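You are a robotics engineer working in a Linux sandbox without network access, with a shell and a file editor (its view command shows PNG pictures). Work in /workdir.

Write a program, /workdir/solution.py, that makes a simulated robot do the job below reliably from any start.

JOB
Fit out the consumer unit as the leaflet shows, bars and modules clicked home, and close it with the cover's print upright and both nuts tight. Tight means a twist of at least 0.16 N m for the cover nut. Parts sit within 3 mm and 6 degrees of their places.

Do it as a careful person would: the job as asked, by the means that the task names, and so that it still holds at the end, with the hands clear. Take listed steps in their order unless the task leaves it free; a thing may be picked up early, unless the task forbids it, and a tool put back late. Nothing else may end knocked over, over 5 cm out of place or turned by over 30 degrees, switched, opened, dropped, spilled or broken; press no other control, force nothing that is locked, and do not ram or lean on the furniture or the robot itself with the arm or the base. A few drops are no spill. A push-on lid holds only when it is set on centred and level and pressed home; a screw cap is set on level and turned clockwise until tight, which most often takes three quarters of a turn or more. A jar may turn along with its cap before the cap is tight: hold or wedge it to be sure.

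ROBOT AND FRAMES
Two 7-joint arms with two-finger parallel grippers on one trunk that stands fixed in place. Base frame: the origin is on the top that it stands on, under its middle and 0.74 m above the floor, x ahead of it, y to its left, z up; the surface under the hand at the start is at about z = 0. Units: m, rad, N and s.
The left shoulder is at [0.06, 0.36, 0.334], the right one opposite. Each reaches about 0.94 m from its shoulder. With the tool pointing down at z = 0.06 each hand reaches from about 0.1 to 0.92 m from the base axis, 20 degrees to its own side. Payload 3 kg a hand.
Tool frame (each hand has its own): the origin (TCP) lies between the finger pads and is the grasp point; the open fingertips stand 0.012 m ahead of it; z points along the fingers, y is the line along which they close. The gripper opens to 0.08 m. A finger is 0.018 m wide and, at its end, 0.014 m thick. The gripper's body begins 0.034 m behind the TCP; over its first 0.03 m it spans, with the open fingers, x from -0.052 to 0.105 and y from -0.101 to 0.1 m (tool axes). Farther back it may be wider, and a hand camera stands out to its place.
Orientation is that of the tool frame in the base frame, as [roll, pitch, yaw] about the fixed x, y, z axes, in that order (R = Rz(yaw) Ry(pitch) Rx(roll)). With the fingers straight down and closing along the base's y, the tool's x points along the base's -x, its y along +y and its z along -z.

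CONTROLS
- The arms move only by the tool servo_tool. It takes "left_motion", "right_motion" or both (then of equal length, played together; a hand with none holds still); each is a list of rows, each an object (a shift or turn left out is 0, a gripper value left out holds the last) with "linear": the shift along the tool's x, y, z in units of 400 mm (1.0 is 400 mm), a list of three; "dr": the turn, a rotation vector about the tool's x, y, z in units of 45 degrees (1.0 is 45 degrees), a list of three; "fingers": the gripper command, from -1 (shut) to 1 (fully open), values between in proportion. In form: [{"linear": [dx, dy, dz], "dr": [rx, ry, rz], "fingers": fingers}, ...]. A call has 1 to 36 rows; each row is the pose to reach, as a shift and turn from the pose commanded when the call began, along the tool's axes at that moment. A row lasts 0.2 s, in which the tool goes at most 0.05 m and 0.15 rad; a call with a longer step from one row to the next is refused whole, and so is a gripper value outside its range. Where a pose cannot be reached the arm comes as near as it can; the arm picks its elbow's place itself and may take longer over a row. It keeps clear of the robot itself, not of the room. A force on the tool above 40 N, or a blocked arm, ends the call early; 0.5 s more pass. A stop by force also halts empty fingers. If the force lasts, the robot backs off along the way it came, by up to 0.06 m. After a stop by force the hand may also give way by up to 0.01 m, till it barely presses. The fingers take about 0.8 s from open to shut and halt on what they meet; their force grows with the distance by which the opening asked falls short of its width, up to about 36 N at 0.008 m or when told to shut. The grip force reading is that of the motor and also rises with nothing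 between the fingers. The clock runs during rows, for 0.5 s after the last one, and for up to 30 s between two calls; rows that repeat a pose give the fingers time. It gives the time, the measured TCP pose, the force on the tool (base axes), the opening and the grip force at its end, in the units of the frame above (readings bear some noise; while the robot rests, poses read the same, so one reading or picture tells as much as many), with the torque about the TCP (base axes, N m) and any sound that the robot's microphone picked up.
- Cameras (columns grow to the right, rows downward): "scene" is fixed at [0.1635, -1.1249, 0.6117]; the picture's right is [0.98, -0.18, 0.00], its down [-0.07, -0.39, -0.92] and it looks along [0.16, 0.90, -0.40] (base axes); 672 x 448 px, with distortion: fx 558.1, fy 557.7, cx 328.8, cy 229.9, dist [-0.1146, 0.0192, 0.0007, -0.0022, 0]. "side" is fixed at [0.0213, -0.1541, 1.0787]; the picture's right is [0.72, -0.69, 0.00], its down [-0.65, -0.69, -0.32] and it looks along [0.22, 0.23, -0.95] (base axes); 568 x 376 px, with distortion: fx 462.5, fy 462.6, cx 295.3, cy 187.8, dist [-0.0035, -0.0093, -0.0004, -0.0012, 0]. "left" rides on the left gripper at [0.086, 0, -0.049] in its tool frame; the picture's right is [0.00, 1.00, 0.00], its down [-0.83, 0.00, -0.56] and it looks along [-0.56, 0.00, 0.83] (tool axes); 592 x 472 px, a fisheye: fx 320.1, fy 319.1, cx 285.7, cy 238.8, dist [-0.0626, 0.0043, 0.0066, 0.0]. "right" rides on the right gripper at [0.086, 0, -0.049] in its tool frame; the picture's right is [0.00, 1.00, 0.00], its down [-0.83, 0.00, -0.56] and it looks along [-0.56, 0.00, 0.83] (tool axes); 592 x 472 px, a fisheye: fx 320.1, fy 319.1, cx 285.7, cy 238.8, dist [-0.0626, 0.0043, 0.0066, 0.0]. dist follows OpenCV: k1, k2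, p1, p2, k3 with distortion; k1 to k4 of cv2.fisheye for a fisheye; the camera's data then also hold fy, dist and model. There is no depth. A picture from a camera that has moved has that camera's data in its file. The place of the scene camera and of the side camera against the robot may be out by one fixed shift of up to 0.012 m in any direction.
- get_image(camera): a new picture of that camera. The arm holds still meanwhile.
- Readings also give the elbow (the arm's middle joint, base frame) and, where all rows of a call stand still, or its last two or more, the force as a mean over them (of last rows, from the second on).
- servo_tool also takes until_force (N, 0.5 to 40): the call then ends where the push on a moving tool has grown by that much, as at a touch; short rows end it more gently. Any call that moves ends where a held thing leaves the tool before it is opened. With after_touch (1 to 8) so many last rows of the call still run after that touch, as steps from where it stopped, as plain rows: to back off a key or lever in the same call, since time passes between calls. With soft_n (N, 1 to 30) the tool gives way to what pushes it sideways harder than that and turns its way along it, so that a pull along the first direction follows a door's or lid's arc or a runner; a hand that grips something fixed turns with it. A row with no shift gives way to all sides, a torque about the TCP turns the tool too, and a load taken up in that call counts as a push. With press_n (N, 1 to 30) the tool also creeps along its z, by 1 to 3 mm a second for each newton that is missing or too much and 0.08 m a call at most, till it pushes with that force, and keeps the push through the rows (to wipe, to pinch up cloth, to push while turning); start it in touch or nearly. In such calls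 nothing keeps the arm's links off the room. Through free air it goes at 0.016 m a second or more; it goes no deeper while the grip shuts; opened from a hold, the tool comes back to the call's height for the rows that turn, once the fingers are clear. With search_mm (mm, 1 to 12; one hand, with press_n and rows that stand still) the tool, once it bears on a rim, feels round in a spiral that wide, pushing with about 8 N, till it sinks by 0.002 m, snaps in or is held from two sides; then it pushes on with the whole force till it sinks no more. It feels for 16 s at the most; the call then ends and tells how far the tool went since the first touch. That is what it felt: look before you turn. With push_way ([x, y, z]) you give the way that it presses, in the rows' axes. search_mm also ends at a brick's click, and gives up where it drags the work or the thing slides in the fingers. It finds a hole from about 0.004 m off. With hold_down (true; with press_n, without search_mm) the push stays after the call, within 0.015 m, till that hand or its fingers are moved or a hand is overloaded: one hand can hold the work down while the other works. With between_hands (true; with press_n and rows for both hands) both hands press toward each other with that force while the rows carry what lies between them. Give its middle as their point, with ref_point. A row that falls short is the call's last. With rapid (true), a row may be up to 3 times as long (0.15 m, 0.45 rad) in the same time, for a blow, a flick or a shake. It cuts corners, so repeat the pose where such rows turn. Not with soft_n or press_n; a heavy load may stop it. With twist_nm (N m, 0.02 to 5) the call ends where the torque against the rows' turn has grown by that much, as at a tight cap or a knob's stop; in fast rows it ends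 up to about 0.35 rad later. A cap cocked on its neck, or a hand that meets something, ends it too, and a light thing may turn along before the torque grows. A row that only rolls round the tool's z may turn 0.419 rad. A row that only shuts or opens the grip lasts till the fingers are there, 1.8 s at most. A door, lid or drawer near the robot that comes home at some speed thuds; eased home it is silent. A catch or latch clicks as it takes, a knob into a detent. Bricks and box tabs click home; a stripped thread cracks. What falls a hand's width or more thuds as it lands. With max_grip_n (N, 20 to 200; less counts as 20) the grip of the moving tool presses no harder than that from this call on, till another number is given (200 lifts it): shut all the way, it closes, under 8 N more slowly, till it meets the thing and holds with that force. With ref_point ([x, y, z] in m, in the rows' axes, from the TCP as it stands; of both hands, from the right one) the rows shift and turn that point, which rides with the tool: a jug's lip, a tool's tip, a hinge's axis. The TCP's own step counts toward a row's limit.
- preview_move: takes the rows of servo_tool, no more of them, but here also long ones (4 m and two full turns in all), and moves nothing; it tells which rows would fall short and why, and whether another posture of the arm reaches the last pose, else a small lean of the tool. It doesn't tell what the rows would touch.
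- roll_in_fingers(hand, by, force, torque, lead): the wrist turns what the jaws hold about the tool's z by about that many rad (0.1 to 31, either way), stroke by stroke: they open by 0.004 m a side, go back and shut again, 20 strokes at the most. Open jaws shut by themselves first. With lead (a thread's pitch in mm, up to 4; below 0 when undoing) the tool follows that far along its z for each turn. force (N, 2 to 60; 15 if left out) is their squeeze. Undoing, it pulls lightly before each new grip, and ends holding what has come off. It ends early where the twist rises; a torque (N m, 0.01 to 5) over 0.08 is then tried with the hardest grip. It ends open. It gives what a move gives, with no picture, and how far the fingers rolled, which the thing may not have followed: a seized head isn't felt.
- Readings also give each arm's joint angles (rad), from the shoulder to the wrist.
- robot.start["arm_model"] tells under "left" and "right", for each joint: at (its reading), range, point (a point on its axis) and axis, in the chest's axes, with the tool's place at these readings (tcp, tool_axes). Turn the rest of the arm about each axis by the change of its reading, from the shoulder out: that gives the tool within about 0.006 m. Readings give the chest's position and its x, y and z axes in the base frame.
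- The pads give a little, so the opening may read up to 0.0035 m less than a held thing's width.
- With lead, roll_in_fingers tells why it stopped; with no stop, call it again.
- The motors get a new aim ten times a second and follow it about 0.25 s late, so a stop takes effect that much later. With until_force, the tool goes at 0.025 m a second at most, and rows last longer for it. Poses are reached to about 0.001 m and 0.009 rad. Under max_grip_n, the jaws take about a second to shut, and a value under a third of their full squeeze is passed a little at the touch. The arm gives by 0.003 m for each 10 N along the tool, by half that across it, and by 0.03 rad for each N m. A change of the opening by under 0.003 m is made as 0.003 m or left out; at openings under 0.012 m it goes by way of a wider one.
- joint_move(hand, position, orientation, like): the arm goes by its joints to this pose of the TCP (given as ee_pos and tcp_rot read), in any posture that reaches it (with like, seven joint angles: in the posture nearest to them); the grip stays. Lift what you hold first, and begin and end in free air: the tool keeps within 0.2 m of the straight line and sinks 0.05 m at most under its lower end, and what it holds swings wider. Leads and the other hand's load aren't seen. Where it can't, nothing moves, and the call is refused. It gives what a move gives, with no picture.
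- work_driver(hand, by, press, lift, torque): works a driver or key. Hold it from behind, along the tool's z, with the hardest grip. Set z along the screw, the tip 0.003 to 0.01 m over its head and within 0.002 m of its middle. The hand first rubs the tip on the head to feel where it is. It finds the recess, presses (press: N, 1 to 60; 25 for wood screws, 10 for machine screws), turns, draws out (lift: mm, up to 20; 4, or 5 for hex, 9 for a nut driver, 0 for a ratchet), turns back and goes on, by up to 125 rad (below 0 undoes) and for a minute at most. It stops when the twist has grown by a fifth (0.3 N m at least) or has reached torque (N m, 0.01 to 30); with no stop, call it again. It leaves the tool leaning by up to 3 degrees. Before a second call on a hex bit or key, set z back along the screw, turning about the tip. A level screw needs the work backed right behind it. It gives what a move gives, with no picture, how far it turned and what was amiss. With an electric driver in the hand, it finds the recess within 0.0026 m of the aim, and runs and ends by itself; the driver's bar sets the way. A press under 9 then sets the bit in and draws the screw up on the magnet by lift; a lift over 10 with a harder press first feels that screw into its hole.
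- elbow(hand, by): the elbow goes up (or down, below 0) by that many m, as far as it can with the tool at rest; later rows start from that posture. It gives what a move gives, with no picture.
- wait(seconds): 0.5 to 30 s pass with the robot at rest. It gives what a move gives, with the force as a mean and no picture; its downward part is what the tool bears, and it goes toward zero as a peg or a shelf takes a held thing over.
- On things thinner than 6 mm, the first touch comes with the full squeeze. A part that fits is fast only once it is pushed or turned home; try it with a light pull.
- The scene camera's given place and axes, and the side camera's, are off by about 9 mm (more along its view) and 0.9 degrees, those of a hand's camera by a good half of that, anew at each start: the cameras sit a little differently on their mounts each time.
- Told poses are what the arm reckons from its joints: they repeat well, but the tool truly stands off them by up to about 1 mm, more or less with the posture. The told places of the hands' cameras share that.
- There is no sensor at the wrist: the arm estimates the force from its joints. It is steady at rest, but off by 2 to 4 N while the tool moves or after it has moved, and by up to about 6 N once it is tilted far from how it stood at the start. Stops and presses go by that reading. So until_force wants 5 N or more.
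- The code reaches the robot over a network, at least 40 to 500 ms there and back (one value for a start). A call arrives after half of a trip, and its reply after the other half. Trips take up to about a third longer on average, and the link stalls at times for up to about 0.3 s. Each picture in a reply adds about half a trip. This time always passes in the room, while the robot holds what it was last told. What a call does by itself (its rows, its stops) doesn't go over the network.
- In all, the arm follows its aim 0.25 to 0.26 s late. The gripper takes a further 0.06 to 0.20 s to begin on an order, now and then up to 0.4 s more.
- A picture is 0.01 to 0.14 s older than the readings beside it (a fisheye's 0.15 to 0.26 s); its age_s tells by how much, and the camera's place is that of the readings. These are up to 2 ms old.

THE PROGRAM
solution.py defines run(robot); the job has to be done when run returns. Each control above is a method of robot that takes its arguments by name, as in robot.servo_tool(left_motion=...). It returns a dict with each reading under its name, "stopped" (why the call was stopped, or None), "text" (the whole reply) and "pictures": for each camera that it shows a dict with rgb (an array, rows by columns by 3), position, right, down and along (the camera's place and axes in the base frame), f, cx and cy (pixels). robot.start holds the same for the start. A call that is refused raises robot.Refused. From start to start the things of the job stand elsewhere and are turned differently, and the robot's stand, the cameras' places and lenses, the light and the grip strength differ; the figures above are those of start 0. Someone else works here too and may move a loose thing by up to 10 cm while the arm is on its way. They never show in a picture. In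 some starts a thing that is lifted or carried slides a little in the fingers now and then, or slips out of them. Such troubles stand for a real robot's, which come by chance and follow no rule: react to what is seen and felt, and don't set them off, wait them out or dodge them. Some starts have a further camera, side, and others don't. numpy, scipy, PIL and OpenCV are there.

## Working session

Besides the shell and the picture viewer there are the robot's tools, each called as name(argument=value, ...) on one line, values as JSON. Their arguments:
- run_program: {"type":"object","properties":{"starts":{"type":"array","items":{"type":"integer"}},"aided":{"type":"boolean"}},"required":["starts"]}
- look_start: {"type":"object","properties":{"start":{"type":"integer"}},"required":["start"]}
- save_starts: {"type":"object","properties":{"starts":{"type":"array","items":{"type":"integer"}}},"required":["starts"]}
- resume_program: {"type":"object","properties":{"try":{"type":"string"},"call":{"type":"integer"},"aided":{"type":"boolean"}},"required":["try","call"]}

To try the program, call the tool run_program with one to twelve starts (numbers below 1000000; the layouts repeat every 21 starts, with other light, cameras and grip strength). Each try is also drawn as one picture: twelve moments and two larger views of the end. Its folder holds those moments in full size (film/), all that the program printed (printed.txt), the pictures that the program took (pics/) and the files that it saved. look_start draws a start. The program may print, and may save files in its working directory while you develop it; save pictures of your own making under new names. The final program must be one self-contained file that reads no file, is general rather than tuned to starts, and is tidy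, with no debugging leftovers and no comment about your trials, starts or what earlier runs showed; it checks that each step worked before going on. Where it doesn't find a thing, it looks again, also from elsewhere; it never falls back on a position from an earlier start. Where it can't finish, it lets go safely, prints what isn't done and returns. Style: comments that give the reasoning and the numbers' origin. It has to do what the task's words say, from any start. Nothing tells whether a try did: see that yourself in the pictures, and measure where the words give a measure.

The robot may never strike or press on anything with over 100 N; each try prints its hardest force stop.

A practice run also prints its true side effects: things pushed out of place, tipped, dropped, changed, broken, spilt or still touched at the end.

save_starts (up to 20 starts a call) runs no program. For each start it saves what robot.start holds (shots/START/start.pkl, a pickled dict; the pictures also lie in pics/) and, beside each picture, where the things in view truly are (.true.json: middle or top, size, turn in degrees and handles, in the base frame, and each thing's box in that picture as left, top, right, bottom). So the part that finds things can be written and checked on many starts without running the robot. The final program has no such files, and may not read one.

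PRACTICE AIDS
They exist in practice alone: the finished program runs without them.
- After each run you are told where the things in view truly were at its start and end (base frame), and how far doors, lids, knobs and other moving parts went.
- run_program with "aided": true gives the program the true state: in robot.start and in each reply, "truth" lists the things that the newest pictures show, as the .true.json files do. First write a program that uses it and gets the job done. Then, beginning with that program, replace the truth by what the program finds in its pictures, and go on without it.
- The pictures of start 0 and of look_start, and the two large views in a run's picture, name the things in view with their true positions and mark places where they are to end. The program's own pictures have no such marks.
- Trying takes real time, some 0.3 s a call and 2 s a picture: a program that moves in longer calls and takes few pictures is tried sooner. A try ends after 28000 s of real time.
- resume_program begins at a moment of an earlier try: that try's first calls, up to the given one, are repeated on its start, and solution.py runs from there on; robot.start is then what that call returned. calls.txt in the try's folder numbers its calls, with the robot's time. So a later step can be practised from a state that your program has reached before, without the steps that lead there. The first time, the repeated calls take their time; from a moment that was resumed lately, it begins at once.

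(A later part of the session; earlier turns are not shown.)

```bash
cd /workdir; ls; ls src dev runs; wc -l src/*; cat dev/mk.sh; cat dev/hook.py; cat dev/m2.py
```

```text
__pycache__
dev
pics
runs
shots
solution.py
src
start0
view
dev:
ba0.py
ba1.py
cal0.pkl
cam.py
dims.py
e1.py
e2.py
e3.py
e4.py
e5.py
ed.py
hook.py
lay.pkl
lib0.py
lib1.py
m1.py
m2.py
m3.py
meas.py
mk.sh
rv.py
sheet.py
stock0.pkl
stock1.pkl
stock10.pkl
stock12.pkl
stock17.pkl
stock3.pkl
stock4.pkl
stock5.pkl
stock6.pkl
stock7.pkl
stock8.pkl
stock9.pkl
t10.py
t11.py
t12.py
t13.py
t14.py
t15.py
t16.py
t17.py
t18.py
t2.py
t20.py
t21.py
t22.py
t23.py
t24.py
t25.py
t26.py
t27.py
t28.py
t3.py
t30.py
t31.py
t32.py
t33.py
t34.py
t35.py
t36.py
t37.py
t38.py
t39.py
t4.py
t40.py
t41.py
t42.py
t43.py
t44.py
t45.py
t46.py
t5.py
t6.py
t7.py
t8.py
t9.py
t_kin.py
truth.py
v0.py
vis.py
zoom.py

runs:
002_start1
003_start0
004_start0
005_start0
006_start0
007_start0
008_start0
009_start0
010_start0
011_start1
011_start10
011_start12
011_start17
011_start2
011_start3
011_start4
011_start5
011_start6
011_start7
011_start8
011_start9
012_start0
013_start0
014_start0
015_start0
016_start0
017_start0
018_start0
019_start0
020_start0
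021_start1
021_start2
022_start2
023_start1
023_start4
024_start1
025_start1
026_start1
027_start1
028_start1
029_start1
030_start1
031_start1

src:
a_base.py
b_kin.py
c_model.py
d_vision.py
e_find.py
e_search.py
f_arm.py
g_cell.py
h_survey.py
i_grasp.py
i_turn.py
j_handle.py
k_seat.py
l_close.py
y_run.py
    86 src/a_base.py
   138 src/b_kin.py
   185 src/c_model.py
   166 src/d_vision.py
    74 src/e_find.py
   170 src/e_search.py
   176 src/f_arm.py
    88 src/g_cell.py
   270 src/h_survey.py
   197 src/i_grasp.py
    79 src/i_turn.py
   278 src/j_handle.py
   120 src/k_seat.py
   127 src/l_close.py
    43 src/y_run.py
  2197 total
#!/bin/bash
# mk.sh main.py [checkpoint.pkl]
cd /workdir; cat src/[a-y]_*.py dev/hook.py "$1" > solution.py
if [ -n "$2" ]; then python3 -c "
import sys,base64,zlib,pickle
b=open('$2','rb').read(); print('resume at call',pickle.loads(b)['n'],file=sys.stderr); print('STATE =',repr(base64.b64encode(zlib.compress(b)).decode()))" >> solution.py; fi
python3 -m py_compile solution.py


# ================================================================ development aids
import pickle, time, base64, zlib
np.set_printoptions(precision=4, suppress=True, linewidth=200)
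_LOG = open('log.txt', 'w'); _print = print
def print(*a, **k): _print(*a, **k, file=_LOG, flush=True)
_N = {'call': 0, 'view': 0, 'clock': 0}
_look, _call = Arm.look, Cell.call
def _fmt(T): return f'{(T[:3,3]*1000).round(1)} yaw {yaw_of(T)/DEG:.1f} tilt {np.arccos(min(1,abs(T[2,2])))/DEG:.1f}'
def debug(text, T=None): print('   '+text, '' if T is None else ' '.join(f'{v:.1f}' if i<3 else f'{v:.0f}' for i,v in enumerate(untwist(T)*1000)))
def call(self, control, **a):
    try: r = _call(self, control, **a)
    except Trouble as t: print('   !!', str(t)[:260]); raise
    _N['call'] += 1; _N['clock'] = r['clock']
    side = a.get('hand') or ('left' if 'left_motion' in a else 'right' if 'right_motion' in a else None)
    if side and ((VERBOSE and (control != 'joint_move' or VERBOSE > 1) and (VERBOSE > 1 or abs(getattr(self, side).force).max() > 5)) or r['stopped'] or r.get('heard')):
        arm = getattr(self, side)
        st = r['stopped'] or ''; st = 'touch' if 'changed by as much' in st else st.split('): ')[-1][:70]
        print(f"   [{r['clock']:.0f}] {control[:5]} {side[0]}", *(arm.tool[:3,3]*1000).round(1), 'F', *arm.force.round().astype(int), f'w{arm.opening*1000:.1f}', r.get('heard') or '', st)
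    return r
def look(self):
    self.cell.call('wait', seconds=0.5)
    r = self.cell.robot.get_image(camera=self.side); p = r['pictures'][self.side]
    v = View(p, self.tool, self.opening, self.mount, self.white); v.n = _N['view']; _N['view'] += 1
    q = {k: x for k, x in p.items() if k != 'rgb'}
    cv2.imwrite(f'v{v.n:03d}.png', p['rgb'][..., ::-1])
    c = self.cell
    pickle.dump(dict(pic=q, tool=self.tool, opening=self.opening, mount=self.mount, white=self.white, side=self.side, unit=c.unit, q=self.q, truth=r.get('truth'),
                     things=[(t.kind, t.T, t.seated) for t in c.things], load=self.load and (self.load.kind, self.held)), open(f'v{v.n:03d}.pkl', 'wb'))
    if VERBOSE: print(f'   v{v.n}', end='')
    return v
Arm.look, Cell.call = look, call
VERBOSE = False
class Counted:
    def __init__(self, robot): self._r = robot; self.start = robot.start; self.Refused = robot.Refused; self.n = 0
    def __getattr__(self, k):
        f = getattr(self._r, k)
        def g(**a):
            r = f(**a); self.n += 1
            return r
        return g
def checkpoint(cell, name):
    st = dict(n=cell.robot.n, unit=cell.unit, table=cell.table, things=[{k: v for k, v in vars(t).items() if k != 'shape'} for t in cell.things], view=_N['view'],
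              start={k: v for k, v in cell.robot.start.items() if k not in ('pictures', 'truth', 'text')},
              arms={a.side: dict({k: v for k, v in vars(a).items() if k not in ('cell', 'chain', 'load')}, load=None if a.load is None else cell.things.index(a.load)) for a in cell.arms})
    pickle.dump(st, open(f'ck_{name}.pkl', 'wb')); print(f'== checkpoint {name} after call {cell.robot.n} clock {_N["clock"]:.0f} cpu {time.process_time():.0f}')
def begin(robot):
    robot = Counted(robot)
    if not STATE: return Cell(robot)
    st = pickle.loads(zlib.decompress(base64.b64decode(STATE))); robot.start = st['start']; robot.n = st['n']; _N['view'] = st['view']
    cell = Cell(robot); cell.unit, cell.table = st['unit'], st['table']
    for d in st['things']:
        t = Thing(d['kind'], d['T']); vars(t).update(d); cell.things.append(t)
    for a in cell.arms:
        vars(a).update(st['arms'][a.side]); a.load = None if a.load is None else cell.things[a.load]
    return cell
STATE = ''
FIRST, LAST = 0, 99
def run(robot):
    global VERBOSE
    cell = begin(robot)
    try:
        if not STATE:
            survey(cell); checkpoint(cell, 'survey')
        elif not any(t.kind == 'holder' for t in cell.things):
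            cell.things += [Thing('holder', t.T) for t in cell.things if t.kind == 'comb']
        VERBOSE = True
        for i, step in list(enumerate(STEPS))[sum(t.seated and t.kind != 'holder' for t in cell.things):LAST]:
            print('STEP', i, step[0])
            do_step(cell, i)
            checkpoint(cell, i)
        _print('done')
    except Trouble as t:
        _print('gave up', t)
```

```bash
cd /workdir; cat src/a_base.py src/b_kin.py src/c_model.py
```

```text
import collections
import contextlib
import functools
import itertools

import cv2
import numpy as np
from scipy.ndimage import gaussian_filter1d
from scipy.optimize import least_squares
from scipy.spatial.transform import Rotation

MM = 0.001
DEG = np.pi / 180
UP = np.array([0.0, 0.0, 1.0])


class Trouble(Exception):
    """A step did not work; the caller may try it again another way."""


class NoWay(Trouble):
    """An arm cannot get to a posture; nothing has been touched."""


# ---------------------------------------------------------------- poses (4 x 4 matrices)

def turn(axis, angle):
    """Rotation matrices about x, y or z (0, 1, 2) for any array of angles."""
    angle = np.asarray(angle, float)
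    i, j = (axis + 1) % 3, (axis + 2) % 3
    R = np.zeros(angle.shape + (3, 3))
    R[..., axis, axis] = 1
    R[..., i, i] = R[..., j, j] = np.cos(angle)
    R[..., j, i] = np.sin(angle)
    R[..., i, j] = -R[..., j, i]
    return R


def pose(p=(0, 0, 0), R=None):
    T = np.eye(4)
    T[:3, 3] = p
    if R is not None:
        T[:3, :3] = R
    return T


def flat(x, y, yaw, z=0.0):
    return pose((x, y, z), turn(2, yaw))


def twist(v):
    """The pose for a shift v[:3] and a rotation vector v[3:]."""
    return pose(v[:3], cv2.Rodrigues(np.array(v[3:6], float))[0])


def untwist(T):
    return np.r_[T[:3, 3], Rotation.from_matrix(T[:3, :3]).as_rotvec()]


def inv(T):
    return pose(-T[:3, :3].T @ T[:3, 3], T[:3, :3].T)


def apply(T, points):
    return np.asarray(points) @ T[:3, :3].T + T[:3, 3]


def moved(T, shift):
    return pose(T[:3, 3] + shift, T[:3, :3])


def raised(T, dz):
    return moved(T, UP * dz)


def yaw_of(T):
    return np.arctan2(T[1, 0], T[0, 0])


def wrap(angle, period=2 * np.pi):
    return (angle + period / 2) % period - period / 2


def downward(yaw, lean=0.0):
    """Tool pointing down with its camera toward `yaw`; a positive lean lifts the camera's side."""
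    return turn(2, yaw) @ turn(1, -lean) @ np.diag([1.0, -1.0, -1.0])


# ---------------------------------------------------------------- kinematics and clearance

# Link lengths, as the distances between the axes in robot.start["arm_model"].
UPPER, FORE, CRANK, WRIST, REACH = 0.316, 0.384, 0.0825, 0.088, 0.2072

# Balls (x, y, z, radius in mm) that fill the right arm's links; the left arm is its mirror image.
BASE_BALLS = [(-50, y, -300, 75) for y in (-25, 25)] + [(0, 0, z, 82 if z < -280 else 65) for z in range(-320, -90, 35)]
SHOULDER_BALLS = [(0, -15, -95, 60), (0, -40, -50, 60), (0, -70, 0, 60), (0, 0, 0, 60), (0, 70, 0, 60)]
UPPER_BALLS = [(0, 0, 70, 72), (0, 0, 130, 62), (0, 0, 185, 60), (0, 0, 235, 60), (40, 25, 275, 60),
               (82, 55, 316, 56), (82, -55, 316, 56)]
FORE_BALLS = [(0, 0, -330, 68), (0, 0, -270, 60), (0, 0, -220, 58), (0, 45, -170, 45), (0, 80, -120, 35),
              (0, 80, -65, 42), (0, 80, 0, 50), (0, 0, 0, 50)]
WRIST_BALLS = [(-45, -15, 0, 55), (-88, 0, -38, 47), (-88, 0, 15, 47)]
# The hand, in the tool frame: flange and its button, body, the box on -x, the camera on its stalk.
HAND_BALLS = ([(0, 0, -140, 46), (0, 0, -110, 42), (-42, -42, -125, 30)]
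              + [(0, y, -75, 29) for y in range(-72, 73, 36)] + [(0, y, -51, 17) for y in range(-88, 89, 22)]
              + [(-37, y, z, 18) for y in (-8, 8) for z in (-56, -70)]
              + [(91, 0, -56, 19), (68, 0, -68, 10), (48, 0, -80, 10)])
SHUT = 0.0
OPEN = 0.08


def finger_balls(opening):
    """Each finger is 18 mm wide and 14 thick up to 6 mm behind the TCP, and spreads outward from there."""
    return [(x, side * (opening / MM / 2 + y), z, r) for side in (-1, 1) for x in (-2.5, 2.5)
            for y, z, r in ((7, 5.5, 7), (7, -2, 7.5), (11, -13, 8.5), (16, -26, 10))]


def balls(rows):
    return np.array(rows, float).reshape(-1, 4) * MM


def carry_balls(R, origin, local):
    """Local balls riding on frames (R, origin) -> array [frame, ball, 4]."""
    centres = np.einsum('nij,kj->nki', R, local[:, :3]) + origin[:, None]
    return np.concatenate([centres, np.broadcast_to(local[:, 3:], centres.shape[:2] + (1,))], axis=2)


def ball_gap(a, b):
    """Smallest gap between two sets of balls, for each leading index."""
    apart = np.linalg.norm(a[..., :, None, :3] - b[..., None, :, :3], axis=-1)
    return (apart - a[..., :, None, 3] - b[..., None, :, 3]).min(axis=(-1, -2))


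def box_gap(spheres, solids):
    """Smallest gap between balls and a list of boxes (pose of the middle, half sizes), for each leading index."""
    poses, halves = np.array([s[0] for s in solids]), np.array([s[1] for s in solids])
    local = (spheres[..., None, :, :3] - poses[:, None, :3, 3]) @ poses[:, :3, :3]
    out = np.abs(local) - halves[:, None]
    apart = np.linalg.norm(np.maximum(out, 0), axis=-1) + np.minimum(out.max(axis=-1), 0)
    return (apart - spheres[..., None, :, 3]).min(axis=(-1, -2))


def solid(T, x0, x1, y0, y1, z0, z1):
    """A box given by its bounds in mm in the frame T."""
    low, high = np.array([x0, y0, z0]) * MM, np.array([x1, y1, z1]) * MM
    return T @ pose((low + high) / 2), (high - low) / 2


class Chain:
    """One arm's geometry. The joints turn about z, y, z, y, z, y, z of the stretched, upright arm."""

    def __init__(self, start, side):
        model = start['arm_model'][side]
        self.limits = np.array(model['range'])
        self.shoulder = np.array(start['chest position']) + model['point'][0]
        self.mirror = np.array([1.0, 1.0 if side == 'right' else -1.0, 1.0])

    def frames(self, q):
        """Axes and origins of shoulder, upper arm, forearm, wrist and tool, before mirroring."""
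        R1 = turn(2, q[:, 0])
        R3 = R1 @ turn(1, q[:, 1]) @ turn(2, q[:, 2])
        R4 = R3 @ turn(1, q[:, 3])
        R5 = R4 @ turn(2, q[:, 4])
        R6 = R5 @ turn(1, q[:, 5])
        wrist = R3 @ [CRANK, 0, UPPER] + R4 @ [-CRANK, 0, FORE]
        zero = np.zeros_like(wrist)
        return (R1, zero), (R3, zero), (R5, wrist), (R6, wrist), (R6 @ turn(2, q[:, 6]), wrist + R6 @ [-WRIST, 0, REACH])

    def tool(self, q):
        R, p = self.frames(np.array([q]))[-1]
        return pose(p[0] * self.mirror + self.shoulder, R[0] * np.outer(self.mirror, self.mirror))

    def body(self, q, extra):
        """Balls of trunk, upper arm, forearm, wrist and hand; `extra` are fingers and load in the tool frame."""
        frames = self.frames(q)
        hand = np.r_[balls(HAND_BALLS), extra * np.r_[self.mirror, 1]]
        still = np.broadcast_to(np.eye(3), frames[0][0].shape), frames[0][1]
        local = [balls(b) for b in (BASE_BALLS, SHOULDER_BALLS, UPPER_BALLS, FORE_BALLS, WRIST_BALLS)] + [hand]
        parts = [carry_balls(*f, b) * np.r_[self.mirror, 1] + np.r_[self.shoulder, 0]
                 for f, b in zip((still,) + frames, local)]
        return [np.concatenate(parts[:2], axis=1)] + parts[2:]

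    def postures(self, T, count=72):
        """All postures that reach T, in closed form, for `count` angles of the last joint."""
        R = T[:3, :3] * np.outer(self.mirror, self.mirror)
        hub = (T[:3, 3] - self.shoulder) * self.mirror - REACH * R[:, 2]
        q7 = np.arange(count) * 2 * np.pi / count - np.arctan2(hub @ R[:, 1], hub @ R[:, 0])
        R6 = R @ turn(2, -q7)
        v = np.einsum('nij,ni->nj', R6, hub + WRIST * R6[:, :, 0])
        a, b = np.hypot(CRANK, UPPER), np.hypot(CRANK, FORE)
        with np.errstate(invalid='ignore'):
            q4 = np.arctan2(CRANK, UPPER) + np.arctan2(CRANK, FORE) + np.arccos(((v * v).sum(1) - a * a - b * b) / (2 * a * b))
            v4 = turn(1, -q4) @ [CRANK, 0, UPPER] + [-CRANK, 0, FORE]
            swing = np.arcsin(-v[:, 1] / v4[:, 0])
        found = []
        for q5 in (swing, np.pi - swing):
            q6 = np.arctan2(v4[:, 0] * np.cos(q5), v4[:, 2]) - np.arctan2(v[:, 0], v[:, 2])
            R3 = R6 @ turn(1, -q6) @ turn(2, -q5) @ turn(1, -q4)
            for s in (1, -1):
                found.append(np.c_[np.arctan2(s * R3[:, 1, 2], s * R3[:, 0, 2]), s * np.arccos(np.clip(R3[:, 2, 2], -1, 1)),
                                   np.arctan2(s * R3[:, 2, 1], -s * R3[:, 2, 0]), q4, q5, q6, q7])
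        middle = self.limits.mean(axis=1)
        q = np.concatenate(found)
        q = wrap(q[np.isfinite(q).all(axis=1)] - middle) + middle
        return q[self.slack(q) > 0]

    def follow(self, q, T):
        """The posture for a nearby pose that is reached from q with the least joint motion."""
        for _ in range(3):
            R, p = self.frames(q + np.r_[np.zeros((1, 7)), 1e-5 * np.eye(7)])[-1]
            slopes = np.c_[p[1:] - p[0], 0.2 * Rotation.from_matrix(R[1:] @ R[0].T).as_rotvec()].T / 1e-5
            spin = Rotation.from_matrix(T[:3, :3] * np.outer(self.mirror, self.mirror) @ R[0].T).as_rotvec()
            miss = np.r_[(T[:3, 3] - self.shoulder) * self.mirror - p[0], 0.2 * spin]
            q = q + slopes.T @ np.linalg.solve(slopes @ slopes.T + 1e-5 * np.eye(6), miss)
        return q

    def slack(self, q):
        """How far the joint nearest to its end is from it."""
        return np.minimum(q - self.limits[:, 0], self.limits[:, 1] - q).min(axis=-1)

    def own_gap(self, body):
        trunk, upper, fore, wrist, hand = body
        far = np.concatenate([fore[:, 3:], wrist, hand], axis=1)
        return np.minimum.reduce([ball_gap(far, trunk), ball_gap(far[:, 3:], upper[:, :4]),
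                                  ball_gap(hand[:, 3:], fore[:, :6]) + 0.01])


# ---------------------------------------------------------------- the things of the job

# Colours of upward faces after white balance, with the floor of the case as 1.
PAINT = {'case': (1, 1, 1), 'light': (1.28, 1.28, 1.28), 'white': (1.45, 1.45, 1.45), 'dark': (0.44, 0.44, 0.44),
         'black': (0.36, 0.35, 0.35), 'hole': (0.25, 0.24, 0.23), 'slate': (0.92, 0.93, 0.96),
         'red': (1.1, 0.38, 0.35), 'yellow': (1.33, 1.07, 0.27), 'purple': (0.65, 0.46, 0.9), 'blue': (0.35, 0.6, 1.2),
         'green': (0.35, 0.87, 0.47), 'orange': (1.42, 0.73, 0.39), 'navy': (0.27, 0.33, 0.62), 'moss': (0.28, 0.56, 0.26),
         'brass': (1.25, 1.0, 0.5), 'copper': (1.1, 0.5, 0.18), 'nut': (1.1, 0.78, 0.25),
         'knurl': (1.35, 0.87, 0.22), 'bore': (0.22, 0.14, 0.04), 'wood': (1.0, 0.84, 0.57), 'board': (1.0, 0.93, 0.78), 'hidden': (0, 0, 0)}
PAINTS = list(PAINT)
COLOURS = np.array([PAINT[name] for name in PAINTS], np.float32)
SIDE_SHADE = np.array([0.63, 0.61, 0.56])  # upright faces get less light, partly off the wood

# All measures are in mm, taken from calibrated hand-camera pictures. In a thing's own frame x runs to the
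# right and y away from the viewer as the leaflet shows it, and z = 0 is its underside.
PITCH = 18.0
RAIL_SEAT, POCKET_SEAT, NOTCH_SEAT = 22.0, 25.0, 21.0
SHOULDER, NOSE, LEVER = 44.5, 66.0, 73.0
STUD_X, POST_TOP, STUD_TOP = 134.0, 78.0, 92.0
POCKET_X, POCKET_Y, NOTCH_X, WALL_Y, SLOT_Y = 60.0, 62.0, 60.0, -88.5, -36.5
WALL_TOP, COVER_TOP, NUT_TOP, TOOTH = 45.0, 37.6, 18.0, 10.0
# The leaflet's row, from the end stop to the right; the strip in the case repeats it.
ROW = [('red', -99), ('yellow', -63), ('purple', -36), ('blue', -18), ('blue', 0), ('black', 18), ('green', 36),
       ('green', 54), ('orange', 72), ('blank', 90), ('blank', 108)]


def block(paint, x, y, half_x, half_y, z0, z1, round_=False, edges=True):
    return x - half_x, y - half_y, z0, x + half_x, y + half_y, z1, PAINTS.index(paint), round_, edges


def patch(paint, x, y, half_x, half_y, z, round_=False, edges=True):
    return block(paint, x, y, half_x, half_y, z - 0.1, z, round_, edges)


class Shape:
    """Upright boxes and cylinders with their paint: enough to predict a picture and to keep clear of the thing."""

    def __init__(self, blocks):
        self.rows = rows = np.array(blocks, float)
        self.low, self.high = rows[:, :3] * MM, rows[:, 3:6] * MM
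        self.paint, self.round, self.edged = rows[:, 6].astype(int), rows[:, 7] > 0, rows[:, 8] > 0
        self.middle, self.half = (self.low + self.high) / 2, (self.high - self.low) / 2
        self.bulky = self.half[:, 2] > 0.5 * MM
        self.radius = np.linalg.norm(np.abs(self.middle) + self.half, axis=1).max()
        self.least, self.most = self.low.min(axis=0), self.high.max(axis=0)
        self.centre, self.size = (self.least + self.most) / 2, self.most - self.least

    def shifted(self, by):
        return self.rows + np.r_[by / MM, by / MM, 0, 0, 0]

    def solids(self, T):
        return [(T @ pose(m), h) for m, h in zip(self.middle[self.bulky], self.half[self.bulky])]

    def bounds(self, T):
        return T @ pose(self.centre), self.size / 2

    def resting(self, R):
        """The pose in which the shape, turned by R, lies on the table with its middle over the origin."""
        return pose(UP * (np.abs(R[2]) @ self.size / 2), R) @ pose(-self.centre)

    def wire(self, T):
        """Points along the edges of the box around the whole shape, as balls without size."""
        ticks = np.array(list(itertools.product(np.linspace(0, 1, 7), repeat=3)))
        ticks = ticks[(ticks % 1 == 0).sum(axis=1) >= 2]
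        points = self.least + self.size * ticks
        return np.c_[apply(T, points), np.zeros(len(points))]

    def cast(self, origin, rays):
        """Distance, paint and surface normal where rays (in the shape's frame) first meet it."""
        origin = np.broadcast_to(origin, rays.shape)
        rays = np.where(np.abs(rays) < 1e-9, 1e-9, rays)
        a, b = (self.low - origin[:, None]) / rays[:, None], (self.high - origin[:, None]) / rays[:, None]
        enter, leave = np.minimum(a, b), np.maximum(a, b)
        if self.round.any():
            off, way = origin[:, None, :2] - self.middle[self.round, :2], rays[:, None, :2]
            square = (way ** 2).sum(-1)
            mid = -(off * way).sum(-1) / square
            spare = (self.half[self.round, 0] ** 2 - ((off + mid[..., None] * way) ** 2).sum(-1)) / square
            span = np.sign(spare) * np.sqrt(np.abs(spare))
            enter[:, self.round, :2], leave[:, self.round, :2] = (mid - span)[..., None], (mid + span)[..., None]
        near = enter.max(axis=2)
        near[(near > leave.min(axis=2)) | (near < 0)] = np.inf
        every, first = np.arange(len(rays)), near.argmin(axis=1)
        face = np.eye(3)[enter[every, first].argmax(axis=1)]
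        return near[every, first], self.paint[first], -face * np.sign(rays)

    def outline(self, eye, step):
        """Points along the edges and their directions; a cylinder's flanks are where `eye` sees them."""
        points, ways = [], []
        for m, h, is_round, bulky in zip(*(a[self.edged] for a in (self.middle, self.half, self.round, self.bulky))):
            lines = []
            if is_round:
                angles = np.linspace(0, 2 * np.pi, max(8, int(2 * np.pi * h[0] / step)), endpoint=False)
                radial = np.c_[np.cos(angles), np.sin(angles), 0 * angles]
                for level in (1, -1)[:1 + bulky]:
                    points.append(m + radial * h[0] + level * UP * h[2])
                    ways.append(np.cross(UP, radial))
                across = np.cross(UP, eye - m)
                lines = [(m + s * h[0] * across / np.linalg.norm(across), 2) for s in (-1, 1) if bulky]
            else:
                for signs in itertools.product((-1, 0, 1), repeat=3):
                    if signs.count(0) == 1 and (bulky or signs[2] == 1):
                        lines.append((m + h * signs, signs.index(0)))
            for centre, axis in lines:
                count = int(np.clip(2 * h[axis] / step, 1, 30))
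                way = np.tile(np.eye(3)[axis], (count, 1))
                points.append(centre + way * ((np.arange(count) + 1) / (count + 1) * 2 - 1)[:, None] * h[axis])
                ways.append(way)
        return np.concatenate(points), np.concatenate(ways)


def module_shape(colour):
    poles = (-PITCH / 2, PITCH / 2) if colour in ('red', 'yellow') else (0,)
    half = len(poles) * PITCH / 2 - 0.2
    blocks = [block('light', 0, 0, half, 41, 6, SHOULDER), block('light', 0, 0, half, 22.5, SHOULDER, NOSE)]
    blocks += [block('light', 0, y, half, 11.5, 0, 6, edges=False) for y in (-29.5, 29.5)]
    blocks += [patch('hole', x, SLOT_Y, 4.25, 1.75, SHOULDER + 0.15) for x in poles]
    if colour == 'blank':
        return Shape(blocks)
    blocks += [patch('dark', x, y, 3.75, 3.75, SHOULDER + 0.4, True) for x in poles for y in (32, -28.5)]
    blocks.append(patch(colour, 0, 13.5, half - 0.75, 7.5, NOSE + 0.9))
    if colour == 'orange':
        return Shape(blocks + [block(colour, 0, -8, 6, 6, NOSE, 70, True)])
    return Shape(blocks + [patch('dark', 0, -7, half - 2.5, 9, NOSE + 0.9),
                           block(colour, 0, -11.75, half - 2.8, 3.25, NOSE, LEVER, edges=False)])


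def unit_shape():
    blocks = [block('board', 0, 0, 157, 102, 0, 12, edges=False), block('case', 0, 0, 142, 87, 12, 15, edges=False),
              block('case', 0, -WALL_Y, 145, 1.5, 12, 45), block('case', 0, WALL_Y, 47, 1.5, 12, 45),
              block('case', 2, 0, 120, 12.5, 15, 20.5, edges=False), block('black', -119.5, 0, 2, 21, 15, 49, edges=False),
              patch('white', 0, -55, 117.5, 8, 15.2, edges=False)]
    for s, colour in ((-1, 'blue'), (1, 'green')):
        blocks += [block('case', s * 143.5, 0, 1.5, 87, 12, 45), block('case', s * 109, WALL_Y, 36, 1.5, 12, 45),
                   block('case', s * NOTCH_X, WALL_Y, 13, 1.5, 12, NOTCH_SEAT, edges=False),
                   block('case', 2, s * 15, 120, 2.5, 15, 27.5, edges=False),
                   block('light', s * STUD_X, 0, 6, 6, 15, POST_TOP, True, False),
                   block('light', s * STUD_X, 0, 2.5, 2.5, POST_TOP, STUD_TOP, True, False),
                   block('case', s * POCKET_X, POCKET_Y, 44, 8, 15, POCKET_SEAT, edges=False),
                   patch(colour, s * POCKET_X, POCKET_Y, 41, 6, POCKET_SEAT + 0.1)]
        for r in (-1, 1):
            blocks += [block('case', s * POCKET_X, POCKET_Y + r * 9.25, 46.5, 1.25, 15, 28, edges=False),
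                       block('case', s * POCKET_X + r * 45.25, POCKET_Y, 1.25, 8, 15, 28, edges=False)]
    blocks += [patch('dark', x, 0, 8, 2.5, 20.6) for x in range(-100, 101, 40)]
    blocks += [patch('slate' if colour == 'blank' else colour, x, -55, 17 if x < -50 else 8, 7, 15.3) for colour, x in ROW]
    return Shape(blocks)


def bar_shape(colour):
    return Shape([block(colour, 0, 0, 43, 7, 0, 14), block('brass', 0, 0, 40, 4, 14, 22)])


def cover_shape():
    blocks = [patch('yellow', -100, -68, 7, 7, COVER_TOP + 0.2, True, False)]
    for s in (-1, 1):
        blocks += [block('white', 0, s * 56.8, 145.5, 33.6, COVER_TOP - 3, COVER_TOP),
                   block('white', s * 131.85, 0, 13.65, 23.2, COVER_TOP - 3, COVER_TOP),
                   block('white', 0, s * 88.9, 145.5, 1.5, 0, COVER_TOP - 3, edges=False),
                   block('white', s * 144, 0, 1.5, 87, 0, COVER_TOP - 3, edges=False),
                   block('light', 0, s * 60, 26, 6, COVER_TOP, 56),
                   patch('hole', s * STUD_X, 0, 3.5, 3.5, COVER_TOP + 0.1, True)]
    return Shape(blocks)


MODULES, BARS = list(dict(ROW)), ['neutral', 'earth']
SHAPES = {colour: module_shape(colour) for colour in MODULES}
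SHAPES.update(
    unit=unit_shape(), cover=cover_shape(), neutral=bar_shape('navy'), earth=bar_shape('moss'),
    inlet=Shape([block('black', 0, y, 15.2, 2.3, 0.9, 24) for y in (-4.5, 4.5)] + [block('black', 0, 0, 12, 2.2, 0.9, 24)]),
    comb=Shape([block('slate', 0, 0, 62, 4, 10, 21)] + [block('copper', x, 0, 3.2, 0.9, 0, 10) for x in range(-54, 55, 18)]),
    holder=Shape([block('wood', 0, y, 57, 8, -5, TOOTH, edges=False) for y in (-10, 10)]),
    nut=Shape([block('knurl', 0, 0, 10, 10, 6, NUT_TOP, True), block('knurl', 0, 0, 5.3, 5.3, 0, 6, True),
               patch('nut', 0, 0, 9.9, 9.9, NUT_TOP + 0.05, True, False), patch('bore', 0, 0, 2.8, 2.8, NUT_TOP + 0.1, True),
               patch('bore', 0, 0, 2.8, 2.8, 0, True)]))
TABLE = Shape([block('wood', 400, 0, 450, 750, -40, 0, edges=False)])


def hand_shape(opening):
    """What the hand hides from its own camera, with a little to spare."""
    y = opening / MM / 2
    return Shape([block('hidden', 0, 0, 22, 104, -100, -32)]
                 + [block('hidden', 0, s * (y + 7.5), 10.5, 8.3, -12, 13.5) for s in (-1, 1)]
                 + [block('hidden', 0, s * (y + 15), 12, 14, -36, -7) for s in (-1, 1)])
```

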